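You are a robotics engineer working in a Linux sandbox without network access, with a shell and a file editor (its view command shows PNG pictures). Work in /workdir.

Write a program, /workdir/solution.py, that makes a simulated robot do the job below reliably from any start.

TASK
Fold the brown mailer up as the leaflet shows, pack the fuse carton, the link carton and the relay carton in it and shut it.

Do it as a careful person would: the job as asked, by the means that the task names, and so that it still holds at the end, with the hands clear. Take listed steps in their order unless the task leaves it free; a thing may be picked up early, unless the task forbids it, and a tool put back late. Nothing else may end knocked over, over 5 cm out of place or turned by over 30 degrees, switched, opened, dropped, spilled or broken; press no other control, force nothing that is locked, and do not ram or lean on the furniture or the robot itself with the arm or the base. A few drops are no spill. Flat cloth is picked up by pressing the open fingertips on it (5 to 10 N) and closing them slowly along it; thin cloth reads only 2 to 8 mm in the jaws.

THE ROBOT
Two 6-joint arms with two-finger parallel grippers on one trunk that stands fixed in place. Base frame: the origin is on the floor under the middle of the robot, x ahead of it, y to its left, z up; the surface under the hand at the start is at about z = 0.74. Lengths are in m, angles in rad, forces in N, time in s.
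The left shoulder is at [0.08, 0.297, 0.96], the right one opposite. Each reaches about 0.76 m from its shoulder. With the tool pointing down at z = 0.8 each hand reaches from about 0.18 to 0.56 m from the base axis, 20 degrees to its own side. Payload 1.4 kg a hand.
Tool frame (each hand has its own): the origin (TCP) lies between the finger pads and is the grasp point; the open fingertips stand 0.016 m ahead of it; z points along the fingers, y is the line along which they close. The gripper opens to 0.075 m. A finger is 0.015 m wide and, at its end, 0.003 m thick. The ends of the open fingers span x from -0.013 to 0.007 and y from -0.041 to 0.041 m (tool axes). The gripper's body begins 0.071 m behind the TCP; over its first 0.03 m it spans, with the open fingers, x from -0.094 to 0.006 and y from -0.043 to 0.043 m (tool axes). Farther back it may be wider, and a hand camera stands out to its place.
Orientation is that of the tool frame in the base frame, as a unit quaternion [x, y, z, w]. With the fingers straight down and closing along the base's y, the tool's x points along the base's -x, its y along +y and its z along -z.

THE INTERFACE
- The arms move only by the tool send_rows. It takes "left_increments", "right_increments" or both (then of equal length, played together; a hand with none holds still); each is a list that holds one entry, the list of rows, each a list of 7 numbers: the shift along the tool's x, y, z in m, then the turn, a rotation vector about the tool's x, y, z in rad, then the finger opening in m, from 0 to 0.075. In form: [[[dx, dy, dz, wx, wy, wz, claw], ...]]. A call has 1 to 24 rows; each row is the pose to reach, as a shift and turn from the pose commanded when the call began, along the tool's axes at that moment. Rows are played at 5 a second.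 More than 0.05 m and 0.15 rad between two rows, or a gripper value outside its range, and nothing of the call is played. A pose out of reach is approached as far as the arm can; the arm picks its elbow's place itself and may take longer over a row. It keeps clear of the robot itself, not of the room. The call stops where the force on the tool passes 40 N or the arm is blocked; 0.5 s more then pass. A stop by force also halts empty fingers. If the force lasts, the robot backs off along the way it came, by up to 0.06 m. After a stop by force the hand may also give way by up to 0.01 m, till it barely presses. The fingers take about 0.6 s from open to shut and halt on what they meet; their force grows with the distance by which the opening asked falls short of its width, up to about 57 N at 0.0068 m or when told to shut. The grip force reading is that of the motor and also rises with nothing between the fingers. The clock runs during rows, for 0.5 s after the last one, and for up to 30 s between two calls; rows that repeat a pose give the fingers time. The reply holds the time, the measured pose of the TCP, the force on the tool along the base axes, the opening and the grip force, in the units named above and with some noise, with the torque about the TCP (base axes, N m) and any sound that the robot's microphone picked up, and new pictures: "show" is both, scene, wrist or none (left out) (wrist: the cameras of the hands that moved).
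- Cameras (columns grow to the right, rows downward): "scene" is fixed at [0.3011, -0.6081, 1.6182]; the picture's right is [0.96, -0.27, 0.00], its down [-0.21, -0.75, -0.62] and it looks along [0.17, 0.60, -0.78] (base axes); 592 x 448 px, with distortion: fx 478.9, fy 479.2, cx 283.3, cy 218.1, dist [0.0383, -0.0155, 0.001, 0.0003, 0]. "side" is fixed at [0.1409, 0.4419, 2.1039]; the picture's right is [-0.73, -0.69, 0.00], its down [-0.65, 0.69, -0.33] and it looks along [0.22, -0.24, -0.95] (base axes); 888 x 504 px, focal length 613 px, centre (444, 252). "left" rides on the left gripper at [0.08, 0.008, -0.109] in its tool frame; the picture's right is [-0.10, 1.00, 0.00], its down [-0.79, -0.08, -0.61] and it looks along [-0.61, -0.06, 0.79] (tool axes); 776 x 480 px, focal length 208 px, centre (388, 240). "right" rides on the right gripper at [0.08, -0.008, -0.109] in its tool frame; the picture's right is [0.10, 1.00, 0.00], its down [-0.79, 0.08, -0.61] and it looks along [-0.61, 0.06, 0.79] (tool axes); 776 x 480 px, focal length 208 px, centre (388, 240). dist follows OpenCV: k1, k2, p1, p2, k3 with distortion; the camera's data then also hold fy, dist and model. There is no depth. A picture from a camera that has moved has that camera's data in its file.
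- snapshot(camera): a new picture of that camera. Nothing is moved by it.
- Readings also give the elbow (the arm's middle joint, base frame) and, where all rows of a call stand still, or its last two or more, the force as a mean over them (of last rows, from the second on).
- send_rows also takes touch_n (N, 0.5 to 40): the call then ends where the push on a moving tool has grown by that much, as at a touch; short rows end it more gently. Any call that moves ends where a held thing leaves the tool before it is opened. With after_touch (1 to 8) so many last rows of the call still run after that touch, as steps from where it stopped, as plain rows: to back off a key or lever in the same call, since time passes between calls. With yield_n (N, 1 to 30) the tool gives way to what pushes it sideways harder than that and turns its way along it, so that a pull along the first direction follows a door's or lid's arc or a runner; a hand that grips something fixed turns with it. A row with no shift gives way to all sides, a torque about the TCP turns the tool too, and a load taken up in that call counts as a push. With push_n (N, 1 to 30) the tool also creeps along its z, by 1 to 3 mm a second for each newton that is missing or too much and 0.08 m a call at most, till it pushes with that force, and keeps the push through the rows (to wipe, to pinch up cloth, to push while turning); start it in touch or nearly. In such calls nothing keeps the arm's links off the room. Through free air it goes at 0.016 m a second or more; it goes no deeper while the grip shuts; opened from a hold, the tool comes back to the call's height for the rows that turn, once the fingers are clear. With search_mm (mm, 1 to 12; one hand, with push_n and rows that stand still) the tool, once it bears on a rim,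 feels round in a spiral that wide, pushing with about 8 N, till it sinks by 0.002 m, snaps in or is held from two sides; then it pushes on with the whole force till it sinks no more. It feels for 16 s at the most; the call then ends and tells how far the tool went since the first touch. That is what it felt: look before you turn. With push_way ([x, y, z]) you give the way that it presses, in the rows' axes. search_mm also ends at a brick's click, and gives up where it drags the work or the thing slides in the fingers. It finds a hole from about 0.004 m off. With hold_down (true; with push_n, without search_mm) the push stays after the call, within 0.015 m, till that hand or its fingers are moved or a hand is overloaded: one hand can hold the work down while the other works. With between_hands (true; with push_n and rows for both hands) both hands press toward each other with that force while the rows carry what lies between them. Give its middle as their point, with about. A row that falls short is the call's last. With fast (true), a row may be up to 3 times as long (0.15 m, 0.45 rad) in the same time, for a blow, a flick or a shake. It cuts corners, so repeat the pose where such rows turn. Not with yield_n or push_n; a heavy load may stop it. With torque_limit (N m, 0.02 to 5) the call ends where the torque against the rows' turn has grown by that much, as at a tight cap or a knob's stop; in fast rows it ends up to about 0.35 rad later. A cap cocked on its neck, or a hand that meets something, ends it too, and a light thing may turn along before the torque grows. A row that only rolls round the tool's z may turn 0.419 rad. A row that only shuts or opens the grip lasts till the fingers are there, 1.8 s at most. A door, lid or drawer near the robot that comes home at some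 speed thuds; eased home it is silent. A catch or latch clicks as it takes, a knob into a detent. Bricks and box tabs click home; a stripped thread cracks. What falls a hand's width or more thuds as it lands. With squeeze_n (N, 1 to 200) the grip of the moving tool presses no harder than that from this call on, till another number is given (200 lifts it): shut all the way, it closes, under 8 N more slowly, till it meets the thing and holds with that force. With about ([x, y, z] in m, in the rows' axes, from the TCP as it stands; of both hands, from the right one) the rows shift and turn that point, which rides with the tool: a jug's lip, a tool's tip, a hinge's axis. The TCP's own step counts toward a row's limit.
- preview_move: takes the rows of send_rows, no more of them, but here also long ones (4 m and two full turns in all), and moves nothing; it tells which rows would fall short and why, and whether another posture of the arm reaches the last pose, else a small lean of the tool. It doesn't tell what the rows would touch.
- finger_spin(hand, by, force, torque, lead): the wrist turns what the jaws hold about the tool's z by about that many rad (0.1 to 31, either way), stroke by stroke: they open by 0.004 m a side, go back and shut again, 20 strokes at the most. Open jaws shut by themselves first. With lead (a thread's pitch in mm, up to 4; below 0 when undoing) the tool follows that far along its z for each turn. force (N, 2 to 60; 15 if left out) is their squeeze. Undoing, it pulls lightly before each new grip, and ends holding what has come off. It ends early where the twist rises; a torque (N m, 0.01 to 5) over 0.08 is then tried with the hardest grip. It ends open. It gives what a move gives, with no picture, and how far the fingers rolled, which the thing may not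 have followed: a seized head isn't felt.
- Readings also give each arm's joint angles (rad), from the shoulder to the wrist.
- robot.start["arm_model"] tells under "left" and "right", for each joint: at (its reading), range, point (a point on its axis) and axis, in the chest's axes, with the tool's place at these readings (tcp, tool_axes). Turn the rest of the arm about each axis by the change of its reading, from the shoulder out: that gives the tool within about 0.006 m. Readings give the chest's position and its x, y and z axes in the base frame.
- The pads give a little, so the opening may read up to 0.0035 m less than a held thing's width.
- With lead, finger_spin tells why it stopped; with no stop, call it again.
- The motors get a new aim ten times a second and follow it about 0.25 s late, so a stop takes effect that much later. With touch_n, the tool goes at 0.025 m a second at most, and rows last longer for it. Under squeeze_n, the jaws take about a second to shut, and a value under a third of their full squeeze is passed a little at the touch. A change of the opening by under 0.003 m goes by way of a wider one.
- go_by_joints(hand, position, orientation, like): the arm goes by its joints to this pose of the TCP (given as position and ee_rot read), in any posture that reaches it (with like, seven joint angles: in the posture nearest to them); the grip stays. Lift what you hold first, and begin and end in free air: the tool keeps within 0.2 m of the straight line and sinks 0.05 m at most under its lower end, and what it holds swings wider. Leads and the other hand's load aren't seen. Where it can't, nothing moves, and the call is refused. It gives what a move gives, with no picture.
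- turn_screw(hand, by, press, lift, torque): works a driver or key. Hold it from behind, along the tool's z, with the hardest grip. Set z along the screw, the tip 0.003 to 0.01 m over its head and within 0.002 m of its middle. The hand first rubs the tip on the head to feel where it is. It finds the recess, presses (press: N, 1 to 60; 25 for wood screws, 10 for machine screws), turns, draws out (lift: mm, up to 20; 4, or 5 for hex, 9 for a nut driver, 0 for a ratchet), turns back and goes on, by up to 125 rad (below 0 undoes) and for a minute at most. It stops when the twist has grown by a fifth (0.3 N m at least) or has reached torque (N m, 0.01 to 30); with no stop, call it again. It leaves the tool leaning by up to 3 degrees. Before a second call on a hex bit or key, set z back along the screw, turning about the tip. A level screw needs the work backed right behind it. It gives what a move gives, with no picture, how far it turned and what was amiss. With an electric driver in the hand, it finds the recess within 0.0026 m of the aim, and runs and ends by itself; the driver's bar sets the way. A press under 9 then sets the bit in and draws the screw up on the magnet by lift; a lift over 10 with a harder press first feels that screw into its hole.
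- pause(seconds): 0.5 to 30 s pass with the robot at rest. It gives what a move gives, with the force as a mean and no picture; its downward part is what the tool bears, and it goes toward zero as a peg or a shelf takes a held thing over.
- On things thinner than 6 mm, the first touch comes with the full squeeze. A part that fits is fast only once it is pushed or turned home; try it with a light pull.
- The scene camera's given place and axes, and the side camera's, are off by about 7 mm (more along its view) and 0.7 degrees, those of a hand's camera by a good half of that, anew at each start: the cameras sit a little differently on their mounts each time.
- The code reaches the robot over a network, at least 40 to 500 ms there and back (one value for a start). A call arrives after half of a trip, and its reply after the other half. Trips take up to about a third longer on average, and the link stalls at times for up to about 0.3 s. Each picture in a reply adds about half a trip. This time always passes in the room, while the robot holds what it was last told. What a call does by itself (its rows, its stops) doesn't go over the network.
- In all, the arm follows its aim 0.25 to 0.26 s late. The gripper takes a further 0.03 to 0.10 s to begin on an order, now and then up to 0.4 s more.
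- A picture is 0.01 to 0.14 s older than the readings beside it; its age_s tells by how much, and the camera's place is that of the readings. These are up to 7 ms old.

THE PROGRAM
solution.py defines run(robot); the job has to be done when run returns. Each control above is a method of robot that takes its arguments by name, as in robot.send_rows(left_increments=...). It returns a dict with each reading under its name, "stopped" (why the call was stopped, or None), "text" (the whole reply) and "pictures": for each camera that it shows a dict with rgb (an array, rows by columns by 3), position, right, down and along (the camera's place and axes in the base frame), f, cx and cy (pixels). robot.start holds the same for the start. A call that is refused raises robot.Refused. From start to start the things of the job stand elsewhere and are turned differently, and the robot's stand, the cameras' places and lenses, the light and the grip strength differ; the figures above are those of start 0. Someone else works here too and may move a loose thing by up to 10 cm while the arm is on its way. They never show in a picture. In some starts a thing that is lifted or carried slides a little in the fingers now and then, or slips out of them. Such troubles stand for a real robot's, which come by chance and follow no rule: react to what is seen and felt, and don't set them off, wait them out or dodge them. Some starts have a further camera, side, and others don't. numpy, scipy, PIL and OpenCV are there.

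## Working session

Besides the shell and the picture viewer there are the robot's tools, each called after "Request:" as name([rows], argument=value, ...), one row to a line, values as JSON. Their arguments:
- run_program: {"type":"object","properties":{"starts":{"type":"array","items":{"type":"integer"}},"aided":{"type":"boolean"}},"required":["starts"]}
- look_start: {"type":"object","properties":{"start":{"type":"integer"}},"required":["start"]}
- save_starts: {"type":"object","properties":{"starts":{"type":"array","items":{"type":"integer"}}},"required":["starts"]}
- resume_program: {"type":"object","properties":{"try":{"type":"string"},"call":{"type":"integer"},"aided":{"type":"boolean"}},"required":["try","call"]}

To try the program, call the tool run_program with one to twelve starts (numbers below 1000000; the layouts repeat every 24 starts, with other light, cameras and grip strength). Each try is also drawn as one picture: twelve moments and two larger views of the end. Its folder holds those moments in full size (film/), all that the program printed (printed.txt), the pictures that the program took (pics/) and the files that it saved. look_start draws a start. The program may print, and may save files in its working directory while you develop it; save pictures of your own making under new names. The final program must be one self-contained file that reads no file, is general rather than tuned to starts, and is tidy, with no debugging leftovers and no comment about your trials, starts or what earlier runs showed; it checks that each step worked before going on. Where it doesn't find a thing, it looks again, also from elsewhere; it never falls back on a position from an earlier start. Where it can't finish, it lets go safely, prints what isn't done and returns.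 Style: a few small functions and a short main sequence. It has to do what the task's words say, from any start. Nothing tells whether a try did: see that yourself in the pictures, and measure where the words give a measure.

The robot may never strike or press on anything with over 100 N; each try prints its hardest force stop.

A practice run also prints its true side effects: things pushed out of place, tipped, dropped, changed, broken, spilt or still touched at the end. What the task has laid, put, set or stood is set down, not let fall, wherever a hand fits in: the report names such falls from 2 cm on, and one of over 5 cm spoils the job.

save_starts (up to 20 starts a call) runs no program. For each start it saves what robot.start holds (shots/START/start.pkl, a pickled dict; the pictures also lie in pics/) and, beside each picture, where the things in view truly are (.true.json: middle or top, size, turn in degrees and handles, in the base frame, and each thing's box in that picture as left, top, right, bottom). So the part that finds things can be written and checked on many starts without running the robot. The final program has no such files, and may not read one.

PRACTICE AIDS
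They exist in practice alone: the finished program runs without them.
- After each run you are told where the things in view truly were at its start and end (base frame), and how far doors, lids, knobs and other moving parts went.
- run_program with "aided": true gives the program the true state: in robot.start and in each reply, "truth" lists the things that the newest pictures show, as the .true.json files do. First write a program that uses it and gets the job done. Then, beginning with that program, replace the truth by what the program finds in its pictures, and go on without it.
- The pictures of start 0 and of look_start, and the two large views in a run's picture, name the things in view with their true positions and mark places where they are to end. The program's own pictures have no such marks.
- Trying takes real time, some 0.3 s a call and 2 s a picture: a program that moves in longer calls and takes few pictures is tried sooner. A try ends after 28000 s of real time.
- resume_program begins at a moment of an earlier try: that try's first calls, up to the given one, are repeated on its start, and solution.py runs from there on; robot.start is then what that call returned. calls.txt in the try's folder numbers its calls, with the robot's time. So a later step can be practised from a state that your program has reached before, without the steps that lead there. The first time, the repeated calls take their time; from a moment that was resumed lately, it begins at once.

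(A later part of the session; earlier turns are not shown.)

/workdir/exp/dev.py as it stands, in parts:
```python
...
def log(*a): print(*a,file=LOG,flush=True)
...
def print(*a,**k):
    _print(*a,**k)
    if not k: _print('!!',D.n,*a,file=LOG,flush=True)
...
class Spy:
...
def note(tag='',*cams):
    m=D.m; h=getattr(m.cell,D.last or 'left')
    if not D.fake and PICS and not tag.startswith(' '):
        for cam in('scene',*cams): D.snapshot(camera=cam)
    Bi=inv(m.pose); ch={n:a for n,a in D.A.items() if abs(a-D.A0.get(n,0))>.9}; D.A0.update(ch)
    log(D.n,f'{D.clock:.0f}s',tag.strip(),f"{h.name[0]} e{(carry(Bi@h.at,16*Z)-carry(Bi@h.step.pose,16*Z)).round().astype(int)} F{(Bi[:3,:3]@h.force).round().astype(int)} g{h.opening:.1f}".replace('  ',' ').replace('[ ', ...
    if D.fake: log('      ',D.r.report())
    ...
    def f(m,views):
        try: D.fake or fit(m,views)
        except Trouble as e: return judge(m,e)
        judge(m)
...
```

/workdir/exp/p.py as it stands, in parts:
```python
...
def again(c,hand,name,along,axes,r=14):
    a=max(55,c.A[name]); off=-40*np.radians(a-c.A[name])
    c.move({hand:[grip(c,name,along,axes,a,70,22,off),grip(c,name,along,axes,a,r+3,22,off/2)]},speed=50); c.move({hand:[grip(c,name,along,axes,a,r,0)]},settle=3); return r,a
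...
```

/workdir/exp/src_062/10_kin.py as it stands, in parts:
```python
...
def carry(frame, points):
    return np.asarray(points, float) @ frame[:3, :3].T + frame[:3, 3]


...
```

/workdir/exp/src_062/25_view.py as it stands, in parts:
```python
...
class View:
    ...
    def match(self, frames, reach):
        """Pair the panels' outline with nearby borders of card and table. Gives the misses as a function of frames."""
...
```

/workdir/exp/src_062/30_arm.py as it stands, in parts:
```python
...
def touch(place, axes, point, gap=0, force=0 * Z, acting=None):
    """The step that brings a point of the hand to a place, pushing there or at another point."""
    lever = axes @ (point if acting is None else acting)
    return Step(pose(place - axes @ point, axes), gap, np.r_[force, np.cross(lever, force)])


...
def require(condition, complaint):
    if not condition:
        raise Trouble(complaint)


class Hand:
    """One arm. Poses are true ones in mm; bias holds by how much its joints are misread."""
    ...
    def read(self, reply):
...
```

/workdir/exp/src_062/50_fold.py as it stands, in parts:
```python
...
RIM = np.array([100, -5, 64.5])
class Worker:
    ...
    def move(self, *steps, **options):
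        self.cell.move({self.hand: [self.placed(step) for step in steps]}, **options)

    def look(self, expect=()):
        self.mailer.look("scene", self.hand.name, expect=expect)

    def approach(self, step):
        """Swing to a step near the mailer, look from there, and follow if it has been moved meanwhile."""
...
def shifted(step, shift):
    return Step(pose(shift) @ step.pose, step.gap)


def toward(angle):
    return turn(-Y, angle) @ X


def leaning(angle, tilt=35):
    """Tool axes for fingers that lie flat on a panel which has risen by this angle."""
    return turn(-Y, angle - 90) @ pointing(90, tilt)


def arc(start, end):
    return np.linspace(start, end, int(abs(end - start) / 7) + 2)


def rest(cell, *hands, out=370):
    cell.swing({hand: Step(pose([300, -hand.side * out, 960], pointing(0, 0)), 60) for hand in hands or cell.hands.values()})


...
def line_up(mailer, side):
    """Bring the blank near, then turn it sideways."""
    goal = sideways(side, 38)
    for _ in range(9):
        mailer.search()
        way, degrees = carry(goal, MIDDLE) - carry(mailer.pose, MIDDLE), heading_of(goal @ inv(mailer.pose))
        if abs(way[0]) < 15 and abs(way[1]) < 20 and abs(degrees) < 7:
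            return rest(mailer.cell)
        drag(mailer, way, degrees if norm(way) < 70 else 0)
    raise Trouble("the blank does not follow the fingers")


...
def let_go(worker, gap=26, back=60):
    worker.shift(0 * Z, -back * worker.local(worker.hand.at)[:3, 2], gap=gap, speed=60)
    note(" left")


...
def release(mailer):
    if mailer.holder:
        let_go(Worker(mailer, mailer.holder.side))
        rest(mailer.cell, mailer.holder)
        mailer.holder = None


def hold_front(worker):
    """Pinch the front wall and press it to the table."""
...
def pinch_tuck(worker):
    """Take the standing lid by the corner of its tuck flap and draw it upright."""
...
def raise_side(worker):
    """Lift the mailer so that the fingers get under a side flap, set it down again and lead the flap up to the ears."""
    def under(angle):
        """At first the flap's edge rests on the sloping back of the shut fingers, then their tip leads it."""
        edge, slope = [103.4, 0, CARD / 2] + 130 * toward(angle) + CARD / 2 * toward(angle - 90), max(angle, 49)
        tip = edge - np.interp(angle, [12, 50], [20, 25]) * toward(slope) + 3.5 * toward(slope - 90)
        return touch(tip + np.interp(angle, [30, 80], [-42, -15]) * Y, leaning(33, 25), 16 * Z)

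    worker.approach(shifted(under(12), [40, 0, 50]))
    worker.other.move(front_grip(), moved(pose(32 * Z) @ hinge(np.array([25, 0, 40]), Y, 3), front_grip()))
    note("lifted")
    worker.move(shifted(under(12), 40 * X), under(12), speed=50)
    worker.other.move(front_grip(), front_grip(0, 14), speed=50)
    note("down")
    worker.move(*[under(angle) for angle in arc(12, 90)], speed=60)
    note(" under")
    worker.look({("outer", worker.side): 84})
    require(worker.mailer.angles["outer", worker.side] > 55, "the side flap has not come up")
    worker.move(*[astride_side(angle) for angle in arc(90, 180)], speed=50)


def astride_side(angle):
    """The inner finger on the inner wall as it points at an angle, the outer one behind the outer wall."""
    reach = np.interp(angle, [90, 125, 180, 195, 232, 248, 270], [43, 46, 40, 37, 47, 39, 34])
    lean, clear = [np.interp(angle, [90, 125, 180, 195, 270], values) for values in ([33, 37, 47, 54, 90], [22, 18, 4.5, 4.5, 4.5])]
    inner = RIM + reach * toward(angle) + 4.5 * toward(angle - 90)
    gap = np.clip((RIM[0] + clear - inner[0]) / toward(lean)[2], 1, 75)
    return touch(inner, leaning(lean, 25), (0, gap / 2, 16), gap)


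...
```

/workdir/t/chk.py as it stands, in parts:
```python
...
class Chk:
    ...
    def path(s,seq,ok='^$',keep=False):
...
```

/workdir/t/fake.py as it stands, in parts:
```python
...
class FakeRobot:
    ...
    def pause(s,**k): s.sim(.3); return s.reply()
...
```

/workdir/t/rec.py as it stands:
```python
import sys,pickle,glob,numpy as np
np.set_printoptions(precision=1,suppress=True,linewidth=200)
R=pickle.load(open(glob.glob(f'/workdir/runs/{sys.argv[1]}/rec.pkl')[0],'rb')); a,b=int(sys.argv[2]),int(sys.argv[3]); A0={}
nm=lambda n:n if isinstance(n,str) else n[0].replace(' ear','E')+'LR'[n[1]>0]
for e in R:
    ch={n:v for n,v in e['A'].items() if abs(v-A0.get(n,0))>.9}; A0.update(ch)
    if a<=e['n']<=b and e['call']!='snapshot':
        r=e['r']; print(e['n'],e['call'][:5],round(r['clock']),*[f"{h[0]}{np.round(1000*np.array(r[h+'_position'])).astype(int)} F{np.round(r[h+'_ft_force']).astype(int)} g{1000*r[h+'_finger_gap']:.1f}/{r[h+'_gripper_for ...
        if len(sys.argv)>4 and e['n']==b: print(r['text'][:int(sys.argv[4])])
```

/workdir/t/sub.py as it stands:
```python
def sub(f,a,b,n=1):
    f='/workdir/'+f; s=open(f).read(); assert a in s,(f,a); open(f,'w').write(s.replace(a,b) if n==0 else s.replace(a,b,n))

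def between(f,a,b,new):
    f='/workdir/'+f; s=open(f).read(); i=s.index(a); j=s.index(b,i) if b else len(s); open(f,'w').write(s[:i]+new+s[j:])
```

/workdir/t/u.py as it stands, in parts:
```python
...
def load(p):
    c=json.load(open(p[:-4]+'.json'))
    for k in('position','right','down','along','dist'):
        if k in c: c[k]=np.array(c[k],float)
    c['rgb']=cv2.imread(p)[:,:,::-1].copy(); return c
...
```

```bash
cd /workdir && cat t/lib.py | head -20; cat > t/sp.py <<'E'
import sys,pickle,re; sys.path.insert(0,'/workdir/t')
from lib import *
np.set_printoptions(precision=1,suppress=True,linewidth=200)
def hands(s,run='061'):
    S=pickle.load(open(f'/workdir/runs/{run}_start{s}/states.pkl','rb')); st=S['start']; k=max(k for k in S if k!='start'); H={}
    for n in('left','right'):
        H[n]=Hand(n,st); vars(H[n]).update(S[k]['h'][n])
    return H
if __name__=='__main__':
  for s in [0,1,2,3,4,5,7,8,9,10,11]:
    H=hands(s); R={e['n']:e for e in pickle.load(open(f'/workdir/runs/062_start{s}/rec.pkl','rb'))}; c=0
    for l in open(f'/workdir/runs/062_start{s}/log.txt'):
        m=re.match(r'(\d+) \d+s span press (\d+) (.)',l)
        if not m: continue
        n=int(m[1]); h=H['left' if m[3]=='l' else 'right']; A=R[n]['A']; name='front' if A.get('front',0)<60 else 'tuck'
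        if R[n-3]['A'].get(name,0)>5: continue
        c+=1
        if c>5: break
        out=[]
        for k in(n-1,n,n+2):
            r=R[k]['r']; h.read(r); T=h.at; g=h.opening; f,b=[carry(T,(6,h.side*sg*g/2,16)) for sg in(1,-1)]
            u=(f-b)/norm(f-b); M=1000*np.array(r[h.name+'_moment'])+np.cross(T[:3,3]-b,h.force)
            out.append(f"z{f[2]-743:5.1f}{b[2]-740:5.1f} F{h.force@u:3.0f}{h.force[2]:3.0f} P{M@np.cross(u,Z)/g:3.0f}")
        print(f'{s:2}',m[3],name[:2],' | '.join(out),'|',f"{R[n+2]['A'].get(name,0):.1f}",R[n+3]['A'].get(name),R[n+4]['A'].get(name),round(1000*R[n+3]['r'].get(h.name+'_finger_gap',0)))
E
python3 t/sp.py
```

```text
import sys,pickle,time,os; sys.path.insert(0,'/workdir/t')
from u import *
for _f in sorted(glob.glob('/workdir/src/*.py')): exec(compile(open(_f).read(),_f,'exec'))
np.set_printoptions(precision=1,suppress=True,linewidth=200)
TR=[]
def trace(*a): TR.append(a)
def note(*a): pass
def startof(s): return pickle.load(open(f'/workdir/shots/{s}/start.pkl','rb'))
class Rb:
    def __init__(s,n): s.start=startof(n)
wrap=lambda a,p=360:(a+p/2)%p-p/2
 0 l fr z  4.9 -0.6 F -2  2 P  2 | z -3.8 -3.2 F  2 12 P  4 | z -5.8 -4.5 F -0 21 P 17 | 0.0 14.9 14.9 42
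 0 r tu z  2.3  0.2 F -3  8 P  0 | z -2.1 -0.7 F -3 20 P 21 | z -2.2 -0.8 F -3 20 P 17 | 0.3 13.7 13.7 31
 1 r fr z  5.7  0.7 F -0  2 P  1 | z -2.2 -1.4 F  1 14 P  8 | z -3.9 -2.6 F -3 22 P 22 | 0.1 0.1 0.1 5
 1 r fr z  6.1  0.8 F -1  1 P  0 | z -2.2 -1.4 F  0 13 P  8 | z -3.8 -2.4 F -4 22 P 22 | 0.1 6.0 6.0 27
 1 l tu z  3.5  0.3 F -3  3 P  0 | z -1.8 -0.8 F -3 15 P 16 | z -2.8 -1.9 F -3 23 P 23 | 0.2 15.1 15.1 42
 2 r fr z  2.4 -0.8 F -3  4 P  1 | z -2.9 -2.1 F -1 14 P 12 | z -4.5 -3.4 F -1 24 P 19 | 0.2 54.3 54.3 58
 2 l tu z  3.0  0.4 F -3  6 P  1 | z -1.0  0.3 F -2 13 P 14 | z -2.4 -1.4 F -2 24 P 25 | 0.4 15.6 15.6 36
 3 r fr z  4.6 -0.8 F -2  1 P  1 | z -3.7 -2.8 F -0 15 P  9 | z -5.2 -3.8 F -2 22 P 19 | 0.2 15.7 15.7 48
 3 l tu z  3.3  1.1 F -3  4 P  1 | z -1.5 -0.2 F -2 21 P 22 | z -1.3 -0.2 F -2 20 P 18 | 0.2 54.9 54.9 52
 4 l fr z  5.1  0.3 F -1  6 P  1 | z -2.5 -1.5 F -2 18 P 16 | z -3.2 -2.2 F -2 22 P 22 | 0.1 0.0 0.0 40
 4 l fr z  3.4  0.2 F -3  5 P  1 | z -2.5 -1.5 F -3 20 P 20 | z -2.8 -1.9 F -3 21 P 21 | 0.1 0.2 0.2 32
 4 l fr z  3.0  0.0 F -3  5 P  1 | z -2.5 -1.6 F -2 20 P 20 | z -2.7 -1.8 F -2 21 P 17 | 0.2 0.1 0.1 8
 4 l fr z  3.6  0.4 F -3  5 P  1 | z -2.3 -1.5 F -1 19 P 16 | z -2.7 -1.7 F -2 21 P 21 | 0.1 0.1 0.1 16
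 4 l fr z  3.1 -0.1 F -3  7 P  1 | z -2.4 -1.6 F -0 20 P 16 | z -2.7 -1.9 F -2 19 P 19 | 0.2 0.1 0.1 17
 5 r fr z  4.0  0.2 F -1  5 P -0 | z -2.5 -1.6 F -1 18 P 12 | z -3.4 -2.1 F -2 22 P 21 | 0.1 12.0 12.0 44
 5 l tu z  2.2 -0.7 F -4  4 P  2 | z -2.6 -1.7 F -1 13 P 13 | z -3.6 -2.7 F -3 23 P 26 | 0.3 15.6 15.6 0
 7 r fr z  4.6 -1.2 F -1  1 P  0 | z -3.8 -3.1 F  2 17 P  8 | z -4.7 -3.7 F -2 18 P 16 | 0.0 12.9 12.9 46
 7 l tu z  3.4  0.3 F -2  2 P  0 | z -2.1 -1.0 F -2 16 P 17 | z -3.1 -2.0 F -2 21 P 19 | 0.2 16.7 16.7 32
 8 l fr z  5.7  0.9 F -1  1 P -1 | z -1.9 -1.2 F -1 15 P 12 | z -3.1 -1.8 F -2 23 P 19 | 0.0 15.7 15.7 49
 8 r tu z  3.2  0.0 F -3  2 P -0 | z -2.1 -1.2 F -1 14 P 13 | z -3.1 -2.1 F -3 21 P 21 | 0.2 16.4 16.4 8
 9 l fr z  3.3  0.5 F -4  6 P  1 | z -2.2 -1.1 F -2 18 P 17 | z -3.3 -2.2 F -1 23 P 20 | 0.3 11.8 11.8 40
 9 r tu z  1.9 -0.9 F -1  9 P -1 | z -2.6 -1.8 F -2 14 P 14 | z -3.9 -2.8 F -3 25 P 26 | 0.4 54.3 54.3 52
10 r fr z  5.6  0.2 F -1  1 P  0 | z -2.9 -2.1 F -2 14 P 14 | z -4.0 -2.7 F -3 23 P 24 | 0.3 14.8 14.8 13
10 l tu z  3.0  0.6 F -4  3 P  0 | z -1.7 -0.7 F -2 18 P 18 | z -2.2 -1.2 F -1 23 P 17 | 0.2 55.1 55.1 52
11 l fr z  4.0 -0.1 F -1  5 P -1 | z -2.6 -1.9 F  0 16 P  9 | z -4.2 -3.3 F -1 24 P 15 | 0.0 14.3 14.3 47
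11 r tu z  2.9 -0.1 F -2  1 P -1 | z -2.4 -1.0 F -1 11 P 10 | z -3.5 -2.1 F -1 21 P 17 | 0.1 8.8 8.8 30
```

```bash
cd /workdir && python3 - <<'E'
import pickle,numpy as np
for s in range(12):
    R=pickle.load(open(f'/workdir/runs/062_start{s}/rec.pkl','rb')); K0={}; out=[]
    for e in R:
        for k,v in e['K'].items():
            o=K0.get(k)
            if o and (np.abs(np.subtract(v[:3],o[:3])).max()>3): out.append(f"{e['n']}{k[0]}{v[0]},{v[1]},{v[2]-740}"+(f"t{v[4]}" if v[4]>3 else ''))
            elif not o: out.append(f"{k[0]}{v[0]},{v[1]},{v[3]}")
            K0[k]=v
    print(s,' '.join(out)[:330])
E
grep -h "held thing" runs/062_start*/log.txt | awk '{print $2}' | sort -n | head -12 | tr '\n' ' '; sed -n '9,18p' runs/062_start3/log.txt | cut -c1-160
```

```text
0 f311,349,74 l508,-333,77 r404,368,-100 68f310,349,53 71f530,385,22 72f529,385,14 84l508,-332,50 87l525,-386,21 88l524,-386,12 100r403,368,53 103r470,460,24 104r469,459,15
1 f682,345,134 l565,-184,76 r396,428,-178 68f678,344,45t5 71f522,387,18t6 79l554,-197,12 80l531,-226,12 87l530,-226,48 90l525,-384,20 91l524,-384,12 103r395,427,53 106r469,464,24 107r468,463,15
2 f461,355,167 l507,-381,100 r352,233,105 68f461,354,53 71f527,390,23 72f527,390,14 84l508,-381,48 87l527,-382,22 88l528,-382,12 100r350,234,54 103r467,467,22 104r467,467,15
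3 f387,174,133 l449,-539,-143 r591,246,27 68f388,174,52 71f528,387,23 72f527,387,14 84l448,-538,50 87l530,-384,21 88l528,-383,15 100r590,248,53 103r436,397,23 104r435,396,15 112l507,-354,14 113l500,-339,12 249r440,385,15
4 f503,199,-69 l604,-403,178 r351,305,-78 68f502,199,51 71f531,384,23 72f530,384,14 84l603,-403,49 87l530,-388,21 88l528,-388,12 100r350,304,55 103r470,459,25 104r468,458,15
5 f427,364,167 l402,-235,-168 r574,366,-50 34l359,-184,12 68f425,363,52 71f467,470,22 72f466,469,14 84l359,-184,51 87l534,-378,19 88l533,-378,12 100r574,366,52 103r574,366,92 104r573,366,23 105r572,366,15 126r572,365,53 129r530,392,24 130r529,392,15
6 f374,313,-170 l296,-139,170 r620,388,-73 68f373,313,52 71f523,378,22 72f522,379,14 84l296,-138,51 87l521,-390,19 88l520,-389,12 98r668,311,15 154r696,308,15 155r702,306,15
7 f298,295,-63 l342,-398,152 r579,190,87 66f285,244,14 86f282,242,53 89f532,381,22 90f530,380,14 102l341,-397,51 105l529,-388,21 106l528,-387,12 118r577,190,51 121r474,463,22 122r474,463,15
8 f490,317,81 l429,-424,53 r385,239,-139 68f489,317,51 71f527,384,21 72f527,384,14 84l430,-425,49 87l530,-387,19 88l529,-387,12 100r385,240,54 103r468,462,23 104r467,462,15
9 f562,260,-122 l574,-313,36 r390,201,35 68f563,260,51 71f532,383,25 72f531,383,14 84l572,-311,48 87l531,-387,21 88l530,-387,12 100r389,201,55 103r473,460,23 104r473,459,15 423f530,381,51 426f420,226,55 430f422,226,97 431f425,46,28 432f423,48,18 449l529,-389,49 452l418,-233,49 456l419,-233,90 457l428,-47,18 480r472,459,54 483r422,
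10 f380,196,23 l479,-504,-21 r515,193,-168 68f379,197,52 71f525,383,22 72f524,383,14 84l478,-502,50 87l522,-388,20 88l520,-387,12 100r514,195,54 103r464,459,23 104r463,459,16
11 f378,247,160 l460,-346,-41 r433,361,-155 68f378,247,53 71f536,385,20 72f535,385,14 84l459,-344,49 87l538,-385,21 88l536,-385,13 100r433,360,53 103r474,463,22 104r474,463,15
333 339 352 367 377 378 379 384 384 384 384 385 72 103s down l e[0 1 0] F[1 -2 4] g33.8  
73 == park  link carton 106s
78    locate link  3 (449, -539, 752, -143, 0) [-2. -1. -4.]
78    locate fuse  3 (527, 387, 754, 180, 0) [ 6. 10.  5.]
78    locate relay 3 (591, 246, 755, 27, 0) [3. 2. 1.]
81    locate link  1 (449, -539, 752, -143, 0) [-1.  2. -0.]
86 122s picked link carton r e[1 1 -1] F[2 4 -2] g39.7  
88 127s down r e[0 2 3] F[-1 -4 8] g39.7  
89 == park  relay carton 130s
94    locate relay 3 (591, 246, 755, 27, 0) [4. 3. 2.]
```

```bash
cd /workdir && grep -n "BAD" runs/062_start*/log.txt | cut -c14-150 | head -24; cat t/ghost.py; cat exp/f1.py exp/f3.py; ls runs/062_start6/pics | sed -n '74,84p' | tr '\n' ' '
```

```text
t0/log.txt:119:407    look 268 0.62 [16. -2. -0.] front-4 back+3 tuck-5 BAD 
t0/log.txt:142:457    look 267 0.6 [14. -1. -0.]  BAD 
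t0/log.txt:162:496    look 310 0.54 [-1. -2. -1.] front-43 BAD 
t0/log.txt:165:507    look 20 1.59 [ 42. -46.  38.] front-10 back+27 tuck-10 BAD the mailer's outline is not found in the pictures
t10/log.txt:154:460    look 338 0.49 [ 1. -1.  0.] front-53 back-11 BAD 
t11/log.txt:111:368    look 282 0.39 [20. -1. -0.] front-8 tuck-6 BAD 
t11/log.txt:135:419    look 218 0.62 [15. -1.  0.] front-4 tuck-6 BAD 
t11/log.txt:145:455    look 193 0.58 [15. -1. -0.] front-3 tuck-3 BAD 
t3/log.txt:142:455    look 246 0.66 [-2.  1.  0.] front-73 tuck-3 back-8 BAD 
t3/log.txt:143:459    look 234 0.62 [-8.  4. -0.]  BAD 
t3/log.txt:145:466    look 208 0.44 [-15.   5.  -0.] front-11 back+3 BAD 
t3/log.txt:167:510    look 218 0.72 [-31.   7.  -1.] front-4 tuck+5 BAD 
t3/log.txt:169:517    look 209 0.72 [-20.   7.  -0.] front-13 back+4 BAD 
t7/log.txt:81:300    look 628 0.9 [-1. -6.  1.] back-5 tuck+15 BAD 
t7/log.txt:122:402    look 613 0.54 [-1. -1. -0.] tuck+5 back-16 BAD 
t7/log.txt:158:486    look 179 0.57 [-15.  -1.   1.] back+7 BAD 
t9/log.txt:192:577    look 0 nan [-196.  679.   10.] lid+88 tuck+39 BAD the mailer's outline is not found in the pictures
t9/log.txt:195:584    look 13 1.1 [ 467.   83. -125.] lid+87 BAD the mailer's outline is not found in the pictures
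t9/log.txt:199:594    look 11 0.86 [ 464.   82. -128.]  BAD the mailer's outline is not found in the pictures
t9/log.txt:204:604    look 14 1.1 [ 460.   79. -129.]  BAD the mailer's outline is not found in the pictures
# kinematic sweep of the whole job over calibrations and pose errors (dev only)
exec(open('/workdir/t/lib.py').read()); exec(open('/workdir/t/geo.py').read())
import collections,copy
from multiprocessing import Pool
NZ=float(os.environ.get('NZ',1))
def where():
    f=sys._getframe(2); n=[]
    while f:
        if '/src/' in f.f_code.co_filename and f.f_code.co_name not in('solve','rows','move','swing','play','attempt','run','fold_up','fill','close','<dictcomp>','<listcomp>','shift','pinch','work_crease','approach','lead'): n.append(f'{f.f_code.co_name}:{f.f_lineno}')
        f=f.f_back
    return '>'.join(n[::-1])
def job(a):
    run_,seed=a; rng=np.random.default_rng(seed*1000+int(run_.split('start')[1])); U=lambda *s:rng.uniform(-1,1,len(s))*s*NZ
    S=pickle.load(open(f'/workdir/runs/{run_}/states.pkl','rb')); c=Cell(type('R',(),{'start':S['start'],'Refused':KeyError})); s=S[58]
    for h in c.hands.values(): vars(h).update(s['h'][h.name]); h.force=np.array([0,0,20.])
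    m=Mailer(c); T=truth(rng.integers(24)); P=lambda t:lying(t['centre'][0]*1000,t['centre'][1]*1000,t['yaw']); m.pose=P(T['brown mailer']); K={k.name:P(T[k.name]) for k in CARTONS}; out=[]
    def jog(*s): e=U(*s); m.pose=lying(*(m.pose[:2,3]+e[:2]),heading_of(m.pose)+e[2])
    def solve(h,goal,near):
        q=h.chain.inverse(inv(h.base)@goal,near,h.bend)
        if q is None:
            r=least_squares(lambda q:offset(h.true(q),goal)*[1,1,1,57,57,57],np.clip(near,*(h.chain.limits+[1e-6,-1e-6]).T),bounds=h.chain.limits.T); q=r.x
            out.append((where(),'MISS',-norm(r.fun),f'{run_[9:]} {h.name[0]} J{np.argmin(abs(h.chain.limits-q[:,None]).min(1))+1} {m.numbers()[:3].round()}'))
        return q
    def play(c,rows,options):
        w=where()
        for h,own in rows.items():
            inc=np.array(h.increments(own)); F=[np.eye(4)]+[nudge(r[:6]*[1e3,1e3,1e3,1,1,1]) for r in inc]; d=np.array([offset(a,b) for a,b in zip(F,F[1:])]); r=max(norm(d[:,:3],axis=1).max()/50,norm(d[:,3:],axis=1).max()/.15)
            tag=f'{run_[9:]} {h.name[0]} {m.numbers()[:3].round()}'
            if r>.95: out.append((w,'ROW',-r,tag))
            Q=np.array([h.plan]+[q for q,*_ in own]); j=np.degrees(abs(np.diff(Q,axis=0)).max())
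            if j>17: out.append((w,'JUMP',-j,tag))
            mg=np.degrees(abs(h.chain.limits-Q[1:,:,None]).min((0,2)))
            if mg.min()<4: out.append((w,'limit',mg.min(),tag+f' J{mg.argmin()+1}'))
            for q,g,_ in own[::-4]:
                t=h.true(q); V=carry(t,BODY[h.side]); b=np.hypot(np.maximum(V[:,0]-150,0),np.maximum(0,np.maximum(830-V[:,2],V[:,2]-895))).min()
                if b<25: out.append((w,'beam',b,tag))
                if V[:,2].min()<755: out.append((w,'table',V[:,2].min()-740,tag))
            h.plan,h.gap,h.push=own[-1]; h.joints=h.plan
            h.opening=max(9,h.gap) if h.gap else 37 if 'pick' in w or 'set_down' in w or 'pack' in w else 60 if 'span' in w else 3
            if 'seat_tabs' in w and h.push[2]<-5: c.clicks=2
    BODY={sd:np.concatenate([v for k,v in hand_parts(0,sd).items() if k in('cam','motor','body')]) for sd in(1,-1)}
    def look(m,*cams,expect=()):
        for n,v in dict(expect).items(): m.angles[n]=v+U(7 if n=='back' and v<85 else 3)[0]
        jog(1.5,1.5,.7)
    G=globals(); o={k:G[k] for k in('drag','tow','set_down','pick')}; held=[]
    def drag_(m,way,deg):
        st=[s@m.pose for s in glide(carry(m.pose,MIDDLE),1.1*way,1.1*deg)]; n=press_tracks(c,st).shape[1]; o['drag'](m,way,deg); m.pose=st[max(1,round((n-1)*rng.uniform(.7,.95)))]; jog(6,6,3); held.append(0)
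    def tow_(w,g): o['tow'](w,g); jog(8,15 if abs(heading_of(g)+90)>5 else 8,4); w.hand.plan=w.hand.joints=solve(w.hand,m.pose@inv(g)@w.hand.step.pose,w.hand.plan)
    def pick_(c,k,*a): r=o['pick'](c,k,*a); held.append((k,r[1])); return r
    def down_(c,h,step,*a): o['set_down'](c,h,step,*a); k,g=held[-1]; K[k.name]=step.pose@inv(g.pose)@pose(np.r_[U(4,4),0],turn(Z,U(3)[0]))
    Hand.solve,Cell.play,Cell.pause,Cell.views,Mailer.look,Mailer.search=solve,play,lambda *a:0,lambda c,*a:[0]*len(a or 'abc'),look,lambda m:0
    G.update(drag=drag_,tow=tow_,pick=pick_,set_down=down_,locate=lambda v,k:K[k.name],shows=lambda *a:1,survey=lambda m:0)
    def do(w,*a):
        try: w(*a)
        except Trouble as e: out.append((w.__name__,'TROUBLE',0,f'{run_[9:]} {e} {m.numbers()[:3].round()}'))
        if w is line_up: out.append(('line_up','drags',-held.count(0),''))
        if w is raise_back: jog(8,25,3)
    for st in fold_up,fill,close: st(m,do)
    G.update(o); best={}
    for w,k,v,t in out:
        if (w,k) not in best or v<best[w,k][0]: best[w,k]=(v,t)
    return best
if __name__=='__main__':
    J=[(r,s) for r in [f'061_start{i}' for i in range(12)]+['050_start22','050_start18'] for s in range(int(sys.argv[1]))]; R=collections.defaultdict(list)
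    for b in Pool(2).map(job,J):
        for k,v in b.items(): R[k].append(v)
    print(len(J),'jobs')
    for (w,k),v in sorted(R.items(),key=lambda x:(x[0][1],x[0][0])): print(k,w,len(v),'%.1f'%min(v)[0],min(v)[1])
def go():
    m=fresh(front=83,back=78,tuck=-7,frontEL=90,frontER=90,backEL=86,backER=86); L,R=Worker(m,-1),Worker(m,1)
    if os.environ.get('SW'): L,R=R,L
    roll_side(R); roll_side(L)
def go():
    if D.fake:
        d=D.r.d
        for k in CARTONS:
            F=D.r.B@pose([*k.place,3.1],turn(Z,90))@inv(D.r.K[k.name]); a=D.r.m.body(k.name).jntadr[0]; a=D.r.m.jnt_qposadr[a]; d.qpos[a:a+7]=np.r_[F[:3,3]/1000,np.roll(Rotation.from_matrix(F[:3,:3]).as_quat(),1)]
        m=fresh(front=89,back=85,lid=-9,tuck=58,frontEL=90,frontER=90,backEL=90,backER=90,outerL=90,outerR=90,rimL=90,rimR=90,innerL=90,innerR=90,wingL=99,wingR=99)
    else: m=restore('055',627)
    shut(Worker(m,-1))
110_scene.png 111_left.json 111_left.png 112_right.json 112_right.png 115_left.json 115_left.png 120_scene.json 120_scene.png 121_left.json 121_left.png 
```

```bash
cd /workdir && for s in 0 1 3 7 8 11; do echo "--- $s"; awk '/!! .*roll_side/{c++} c>=1{print}' runs/062_start$s/log.txt | grep -v "^  #" | sed -E 's/ +/ /g; s/the force on the tool passed its limit at/F/; s/\(the readings.*//' | cut -c1-130 | sed -n '1,8p'; done
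```

```text
--- 0
!! 384 roll_side: stopped in row 1 (right hand): the held thing left the tool; the commanded pose is now the measured one
396 look 755 0.51 [-0. 0. -0.] 
400 look 330 0.58 [ 1. -1. -0.] 
403 761s hold front l e[-2 0 -2] F[-2 -2 4] g2.6 (399, -15, -89, 0) frontER=87 rimR=32 innerR=75 outerR=51 front=90 backER=87 back
407 look 268 0.62 [16. -2. -0.] front-4 back+3 tuck-5 BAD 
410 770s astride 195 r e[2 1 -1] F[1 0 0] g51.6 frontER=89 rimR=37 innerR=80 outerR=83 backER=88
411 772s left l e[-1 -1 -1] F[1 0 -1] g25.5 (399, -14, -89, 0) front=83
416 look 474 0.48 [ 2. -2. -0.] 
--- 1
!! 428 roll_side: the tabs have not clicked home
434 look 686 0.45 [ 1. 1. -0.] tuck+4 
438 look 422 0.39 [-1. 0. -1.] 
441 832s hold front r e[3 -1 -1] F[2 -2 12] g2.5 (403, 6, -91, 0) front=90 back=78
445 look 388 0.37 [0. 0. 0.] front-4 
448 841s astride 195 l e[-2 2 -1] F[-2 0 -1] g51.6 innerL=70 rimL=46 outerL=85 backEL=88
449 844s left r e[1 -2 -1] F[-3 3 0] g25.8 (403, 4, -90, 0) outerL=83 front=83
454 look 601 0.51 [-3. 0. -1.] 
--- 3
!! 397 roll_side: the tabs have not clicked home
403 look 609 0.54 [-1. 0. -0.] 
407 look 414 0.39 [-2. 1. -0.] 
410 882s hold front r e[2 1 -1] F[1 -4 10] g2.3 (402, -2, -90, 0) back=78 front=89
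414 look 438 0.37 [-1. 2. -1.] front-4 
417 892s astride 195 l e[-2 1 -1] F[-1 0 0] g51.5 (403, -2, -90, 0) backEL=88 outerL=83 rimL=41 innerL=76
418 895s left r e[1 1 -2] F[-1 0 -2] g25.4 (403, -3, -90, 0) front=82
423 look 525 0.68 [-2. -1. -0.] 
--- 7
!! 396 roll_side: the tabs have not clicked home
402 look 613 0.54 [-1. -1. -0.] tuck+5 back-16 BAD 
406 look 433 0.44 [ 2. 0. -1.] back-4 tuck+5 
409 767s hold front r e[2 -1 -2] F[-3 -1 6] g2.5 (369, 57, -94, 0) rimR=1 rimL=31 outerL=52 frontEL=88 innerL=74 innerR=1 backEL=8
413 look 285 0.4 [ 2. -0. 0.] tuck+5 
416 776s astride 195 l e[-3 3 -1] F[-2 3 0] g54.2 rimL=35 outerL=86 frontEL=90 innerL=80 backEL=89
417 778s left r e[1 0 -4] F[-1 0 -1] g25.5 (368, 52, -93, 0) rimL=28 outerL=84 innerL=88 backEL=88 front=82
423 look 384 0.68 [-0. -1. -0.] 
--- 8
!! 370 roll_side: the tabs have not clicked home
376 look 721 0.46 [ 1. -1. 1.] tuck-7 back-9 
380 look 428 0.36 [ 0. -1. 1.] 
383 798s hold front l e[-3 0 -2] F[1 -1 11] g2.4 (370, -55, -90, 0) frontER=87 outerR=52 rimR=30 front=90 innerR=74 backER=85 back
387 look 369 0.35 [-1. -0. 1.] front-8 
390 808s astride 195 r e[2 1 -1] F[2 0 0] g51.4 frontER=89 outerR=85 rimR=35 innerR=80 backER=88
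391 811s left l e[-1 -1 -2] F[3 2 -1] g25.7 (370, -54, -90, 0) front=83
396 look 582 0.51 [ 1. -1. 0.] 
--- 11
!! 351 roll_side: the tabs have not clicked home
357 look 586 0.46 [-1. 0. -0.] 
361 look 176 0.28 [-1. -0. -0.] 
364 834s hold front l e[-1 0 -1] F[0 -4 10] g2.5 (408, 7, -89, 0) front=89
368 look 282 0.39 [20. -1. -0.] front-8 tuck-6 BAD 
371 845s astride 195 r e[2 1 -1] F[-1 2 1] g51.2 backER=88 outerR=83 rimR=31 innerR=86 back=77
372 848s left l e[0 0 -2] F[1 1 -2] g25.7 (408, 8, -89, 0) front=82
377 look 504 0.46 [ 2. -1. -0.] 
```

```bash
cd /workdir && for s in 0 1 3 7 8 11; do echo "--- $s"; awk '/!! .*roll_side/{c++} c==1{print} c==2{print;exit}' runs/062_start$s/log.txt | grep -v "^  #" | grep -E "astride (232|270)|p10|p17|!!|slid" | sed -E 's/ +/ /g; s/the force on the tool passed its limit at/F/; s/\(the readings.*//; s/ e\[[^]]*\]//; s/(front|back)E.=[0-9]+//g; s/^[0-9]+ [0-9]+s //' | cut -c1-100 | sed -n '2,4p;7,9p'; done; python3 t/rec.py 062_start7 390 396 | cut -c1-200
```

```text
--- 0
astride 232 r F[2 -3 2] g39.1 (398, -11, -89, 0)  rimR=44 innerR=100 outerR=87 front=85 
astride 270 r F[-2 2 -1] g9.8 (396, -13, -89, 1)  rimR=57 
slid r F[-1 -2 9] g9.1 rimR=61 innerR=119
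p10 r F[-1 -4 8] g8.1 (367, -12, -88, 16) rimR=50 innerR=125 outerR=90
p17 r F[-3 -2 14] g8.1 (367, -13, -88, 14) rimR=52 lid=4
!! 440 roll_side: the tabs have not clicked home
--- 1
astride 232 l F[-1 -1 2] g39.3  innerL=92 rimL=52 outerL=86 front=85 
astride 270 l F[-1 -2 -1] g9.5 (400, 3, -90, 0) innerL=114 rimL=66
slid l F[2 1 4] g9.4 innerL=109 rimL=71 front=84
p10 l F[0 1 9] g0.1 (400, 3, -91, 0) 
p17 l F[-2 -3 16] g0.1 
!! 478 roll_side: the tabs have not clicked home
--- 3
astride 232 l F[1 2 1] g39.3  outerL=87 rimL=48 innerL=96  front=84
astride 270 l F[2 1 0] g9.2 (400, -4, -90, 0) rimL=60 innerL=119 
slid l F[0 -1 8] g9.0 rimL=64 innerL=116
p10 l F[2 -3 10] g8.2 (374, -4, -90, 14) outerL=90 rimL=54 innerL=123
p17 l F[1 -4 15] g8.2 (375, -4, -90, 14) 
!! 449 roll_side: the tabs have not clicked home
--- 7
astride 232 l F[-1 -1 2] g39.1 (365, 47, -94, 0) rimL=43 outerL=87  innerL=101  front=84
astride 270 l F[2 4 -4] g8.2 (363, 50, -94, 1) rimL=58 outerL=90  innerL=122 
slid l F[1 -2 6] g9.3 rimL=59 innerL=120
p10 l F[0 -8 15] g8.0 (335, 51, -94, 16) rimL=51 outerL=90 innerL=125
p17 l F[3 -5 16] g7.9 (335, 51, -94, 15) rimL=53 lid=4
!! 448 roll_side: the tabs have not clicked home
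--- 8
astride 232 l F[-2 -1 2] g2.1 (369, -49, -90, 0)  outerR=87 rimR=33 front=85 innerR=111 
astride 270 r F[1 2 0] g12.9 (364, -55, -90, 1) outerR=90 innerR=127
slid r F[2 0 6] g11.9 (365, -54, -89, 0) rimR=54 innerR=122
p10 r F[2 0 10] g0.0 (345, -52, -90, 0) outerR=53 front=83 innerR=86  back=81 tuck=11
p17 r F[1 -1 18] g0.0 
!! 421 roll_side: the tabs have not clicked home
--- 11
astride 232 r F[1 -4 2] g38.7   outerR=87 rimR=44 innerR=100 front=84
astride 270 l F[0 -2 2] g1.9 (402, 8, -89, 0)   outerR=90 rimR=58 innerR=122
slid r F[2 -7 32] g8.4 rimR=59 innerR=120
p10 r F[-2 -1 8] g8.2 (372, 11, -88, 17) outerR=90 rimR=51 innerR=125
p17 r F[-2 -3 14] g8.1 (371, 11, -88, 16) rimR=53 lid=4 innerR=124
!! 402 roll_side: the tabs have not clicked home
390 send_ 742 l[397  89 833] F[-1  1  1] g8.5/46 r[481 -69 974] F[-1  0  2] g1.8/51 (384, -4, -91, 19) rimL=52 outerL=90 innerL=124 wingL=-1 tuck=16
391 send_ 744 l[399  87 823] F[ 0 -4  6] g7.9/46 r[480 -71 971] F[-1  3  2] g2.1/52 (387, -9, -91, 19) rimL=54 tuck=14
392 send_ 745 l[399  87 822] F[-2 -3 15] g7.9/46 r[480 -71 971] F[0 2 2] g2.1/51 (387, -9, -91, 18) innerL=123
394 send_ 748 l[376 134 874] F[  5 -10  -5] g10.3/51 r[477 -52 984] F[1 7 4] g3.0/51 (356, 44, -93, 22) rimL=44 innerL=126 lid=-5 tuck=26
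395 send_ 750 l[380 138 875] F[ 2 -2 -2] g7.7/45 r[ 480 -108 1010] F[-2  0 -2] g39.6/0 (368, 40, -90, 20) rimL=57 innerL=122 lid=-0 tuck=3
396 send_ 754 l[303 372 961] F[0 0 0] g60.5/0 r[ 304 -378  964] F[3 0 1] g59.6/0 (369, 57, -93, 0) rimR=1 rimL=31 outerL=52 frontEL=88 innerL=74 innerR=1 backEL=88
```

```bash
cd /workdir
python3 - <<'E'
import sys; sys.path.insert(0,'/workdir/t')
from sub import *
f='src/50_fold.py'
sub(f,'''def rest(cell, *hands''','''def through(shape, *stages):
    """The steps that shape gives as its numbers pass through the stages."""
    return [shape(*stage) for pair in zip(stages, stages[1:]) for stage in np.linspace(*pair, 6)[1:]]


def rest(cell, *hands''')
sub(f,'''    worker.move(*[astride_side(angle) for angle in arc(90, 180)], speed=50)
''','''    worker.move(*through(astride_side, (83, 43, 33, 22), (125, 46, 37, 18), (180, 40, 47, 4.5)), speed=50)
''')
between(f,'def astride_side',None,'''def astride_side(angle, reach, lean, clear=4.5, force=0):
    """The inner finger so far down the inner wall as this points at an angle, the outer one behind the outer wall."""
    inner = RIM + reach * toward(angle) + 4.5 * toward(angle - 90)
    gap = np.clip((RIM[0] + clear - inner[0]) / toward(lean)[2], 1, 75)
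    return touch(inner, leaning(lean, 25), (0, gap / 2, 16), gap, -force * Z, (0, gap / 2, 4))


def seat_tabs(worker):
    """Press the wall top flat, so that it drives the tabs into their slots as the inner wall comes round. Then press again."""
    flat, pressed, steep, home = (217, 17, 37, 4.5, 0), (217, 17, 37, 4.5, 17), (248, 50, 79, 4.5, 0), (270, 47, 90, 4, 0)
    worker.move(*through(astride_side, (195, 37, 54, 4.5, 0), flat, pressed), speed=50, settle=2)
    note("flat", worker.hand.name)
    for _ in range(3):
        worker.cell.pause(15)
        worker.move(*through(astride_side, pressed, flat, (232, 48, 62, 4.5, 0), steep), speed=50)
        note(" steep")
        worker.move(*through(astride_side, steep, home), speed=20, settle=2)
        note(" home")
        worker.move(astride_side(270, 53, 90, 4), speed=20, settle=1)
        note(" slid")
        worker.move(*through(astride_side, (266, 53, 90, 5, 0), steep, (225, 35, 55, 4.5, 0), flat, pressed), speed=50, settle=2)
        note(" pressed")
        if worker.cell.clicks:
            break
    worker.move(astride_side(*flat), *[shifted(astride_side(195, 20, 37, 9), shift) for shift in ([0, 0, 3], [60, -20, 50])], speed=60)


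def roll_side(worker):
    """Roll a side flap over the ears. For the first one the other hand draws the back wall upright, so that its ear lies low."""
    mailer, holder = worker.mailer, worker.other
    outer, rim, inner = [(name, worker.side) for name in ("outer", "rim", "inner")]
    hold_front(holder)
    if mailer.angles[inner]:
        over = astride_side(175, 40, 46, 6)
        worker.approach(shifted(over, [55, 0, 70]))
        worker.move(shifted(over, [55, 0, 18]), shifted(over, 14 * Z), speed=50)
    else:
        raise_side(worker)
    worker.move(*through(astride_side, (180, 40, 47), (195, 37, 54)), speed=50)
    note(" astride 195")
    mailer.angles.update({outer: 90, rim: 47, inner: 57})
    if not mailer.angles["inner", holder.side]:
        release(mailer)
        pinch_tuck(holder)
    mailer.angles.update({outer: 52, rim: 50, inner: 62})
    seat_tabs(worker)
    if not mailer.holder:
        let_go(holder, 40, 50)
    rest(worker.cell, *[hand for hand in worker.cell.hands.values() if hand is not mailer.holder])
    require(worker.cell.clicks, "the tabs have not clicked home")
    mailer.angles.update({outer: 90, rim: 90, inner: 90, "back": 86, "front": 87, "tuck": 2,
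                          ("front ear", worker.side): 90, ("back ear", worker.side): 90})
    mailer.loose, worker.cell.clicks = ["lid"], 0
    mailer.look()
''')
sub(f,"abs(degrees) < 7:","-32 < side * degrees < 11:")
E
grep -n "click\|tab\|MU\|KS" t/fake.py | cut -c1-220 | head -20; KS=.7 MU=.4 N=60 ./f.sh exp/f1.py 22 425 0 -90 | cut -c1-150
```

```text
25:                W.append(f'<body gravcomp="1"><inertial pos="{f3(ch.tool[:3,3]/1000)}" mass="0.1" diaginertia="1e-4 1e-4 1e-4"/><joint name="{c}g{g}" type="slide" axis="{f3(g*ch.tool[:3,1])}" damping="400" armature="1
35:        W.append(geom('table',box((270,950),(-650,650),(700,740)),'friction="0.65" contype="1" conaffinity="7"')+geom('beam',box((-80,150),(-400,400),(830,895)),'contype="1" conaffinity="7"'))
46:            m.jnt_stiffness[s.jid]=np.minimum(m.jnt_stiffness[s.jid],s.k0*np.interp(np.degrees(q),[11,16],[1,.16*float(os.environ.get('KS',1))]))
51:                    if sd not in s.lat and q[s.names.index(('inner',sd))]>1 and norm(carry(panel_frames(dict(zip(s.names,np.degrees(q))))['inner',sd],(sd*233.5,0,1.5))-(sd*96.6,0,4.2))<2: s.lat+=(sd,); s.snd='click'
dry run ok
7 10s hold front l e[0 0 0] F[0 -1 8] g3.2 (425, 0, -90, 0) front=90 back=73 tuck=-7 frontER=90 backER=86 frontEL=90 backEL=86
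       Lf/front:57N
10 14s lifted l e[-2 1 -1] F[0 0 -1] g3.2 (424, 0, -90, 14) front=76 back=68 outerL=2
       Lf/front:60N
12 18s down l e[0 -1 -1] F[1 0 13] g3.2 (424, 0, -90, 0) front=90 back=73 outerR=7 rimR=4 innerR=4 outerL=0
       Rf/innerR:2N Lf/front:72N Rf/table:5
13 24s under r e[1 0 -1] F[1 0 0] g-4.0  backER=89 outerR=88 rimR=2 innerR=2
       Rf/innerR:2N Lf/front:64N Rf/table:5
16 28s astride 195 r e[2 2 0] F[2 0 1] g51.3  back=76 backER=94 rimR=62 innerR=49
       Rf/innerR:4N Rf/outerR:8N Lf/front:59N Rf/front_earR:3
17 30s left l e[0 0 0] F[1 0 0] g26.0 (424, 2, -90, 0) front=83 backER=91 rimR=63 innerR=48
       Rf/innerR:1N Rf/outerR:2N Lf/front:2 Rf/front_earR:4
23 43s upright l e[-2 -4 -1] F[-1 0 6] g3.1 (425, 3, -90, 0) back=88 lid=4 tuck=0 backER=89 outerR=85 rimR=66 innerR=47
       Rf/innerR:1N Rf/outerR:2N Lf/tuck:66N Rf/front_earR:4 Rf/back_earR:8 RF/wingR:8
24 45s flat r e[3 3 -2] F[0 0 19] g36.9  frontER=88 rimR=68 innerR=65
       Rf/outerR:22N Rf/innerR:31N Lf/tuck:65N Rf/rimR:1 Rf/front_earR:4 Rf/back_earR:8 RF/wingR:9
26 49s steep r e[0 1 1] F[1 0 1] g28.0  outerR=88 rimR=80 innerR=80
       Rf/innerR:31N Rf/outerR:21N Lf/tuck:66N Rf/rimR:1 Rf/front_earR:3 Rf/floor:5 Rf/back_earR:6 RF/innerR:7 Rf/table:7 RF/rimR:7 RF/outerR:8 RF/win
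27 51s home r e[0 1 0] F[0 1 -1] g9.8  back=89 frontER=90 outerR=90 rimR=90 innerR=90
       Rf/innerR:11N RF/innerR:4N RF/outerR:0 Rf/outerR:12N Lf/tuck:66N Rf/rimR:1 RF/rimR:1 RF/front_earR:3 Rf/front_earR:3 Rf/back_earR:3 Rm5/tuck:6
28 52s slid r e[-1 1 4] F[0 -2 8] g9.8  tuck=-1
       Rf/innerR:11N RF/innerR:2N RF/outerR:0 Rf/outerR:13N Lf/tuck:60N Rf/rimR:1 RF/rimR:1 Rf/front_earR:3 Rf/back_earR:3 RF/front_earR:3 Rm5/tuck:6 
29 57s pressed r e[1 1 -1] F[-1 0 18] g36.0 (426, 3, -89, 0) lid=3 innerR=89
       Rf/outerR:13N Lf/tuck:63N Rf/rimR:19N Rf/innerR:3N RF/outerR:3 RF/innerR:3 Rf/front_earR:3 RF/rimR:4 Rf/back_earR:5 RF/front_earR:6 Rf/floor:6 
31 61s left l e[0 0 0] F[0 0 0] g40.0 (427, 4, -89, 0) back=84 lid=-0 tuck=-7
       Rf/outerR:12N Lf/tuck:61N Rf/rimR:19N Rf/innerR:0 Rf/front_earR:3
38 72s hold front r e[0 0 0] F[0 -1 8] g3.2  front=90
       Rf/front:60N
41 76s lifted r e[1 -2 -2] F[-1 0 -1] g3.2 (424, 4, -89, 8) front=84
       Rf/front:60N
43 80s down r e[0 -1 0] F[0 0 14] g3.2 (426, 4, -89, 0) front=90 outerL=6 rimL=4 innerL=4
       Lf/innerL:1N Rf/front:70N Lf/table:5
44 85s under l e[-1 0 -1] F[-1 0 0] g-4.0 (427, 3, -89, 0) backEL=89 outerL=88 rimL=2 innerL=2
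       Lf/innerL:2N Rf/front:60N Lf/table:5
47 90s astride 195 l e[-1 2 1] F[-3 -1 3] g51.5  outerL=90 rimL=95 innerL=8
       Lf/innerL:4N Lf/outerL:7N Rf/front:60N Lf/front_earL:3 Lf/back_earL:8
48 92s flat l e[-2 3 -2] F[1 1 17] g36.0 (427, 2, -89, 0) back=84 outerL=88 innerL=36
       Lf/outerL:14N Lf/innerL:23N Rf/front:60N Lf/rimL:0 Lf/front_earL:3 Lf/back_earL:8
50 96s steep l e[0 1 1] F[-1 0 1] g28.0 (428, 2, -89, 0) back=84 rimL=91 innerL=69
       Lf/innerL:20N Lf/outerL:16N Rf/front:73N Lf/rimL:0 Lf/front_earL:3 Lf/floor:5 Lf/back_earL:6 Lf/table:7 LF/innerL:7 LF/rimL:8 LF/outerL:8
51 98s home l e[1 1 0] F[1 1 -1] g9.8  outerL=90 innerL=90
       LF/innerL:6N Lf/innerL:8N Lf/outerL:12N Rf/front:59N LF/outerL:0 LF/rimL:1 Lf/rimL:1 LF/front_earL:3 Lf/front_earL:3 Lf/back_earL:3
52 99s slid l e[1 1 3] F[0 -2 6] g9.8  
       LF/innerL:4N Lf/innerL:11N Lf/outerL:12N LF/outerL:0 Rf/front:59N LF/rimL:1 Lf/rimL:1 Lf/front_earL:3 LF/front_earL:3 Lf/back_earL:3 Lf/floor:9
53 104s pressed l e[-1 1 -1] F[1 0 18] g36.0  
       Lf/outerL:14N Lf/rimL:20N Rf/front:63N Lf/innerL:0 LF/innerL:3 LF/outerL:3 Lf/front_earL:3 LF/rimL:4 Lf/back_earL:6 LF/front_earL:6 Lf/floor:6 
END 56 109s real 19s (428, 1, -89, 0) {'fuse carton': (530, 385, 740, 0, 0), 'link carton': (530, -385, 740, 0, 0), 'relay carton': (470, 462, 740, 0,
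!! 56 dry run ok
```

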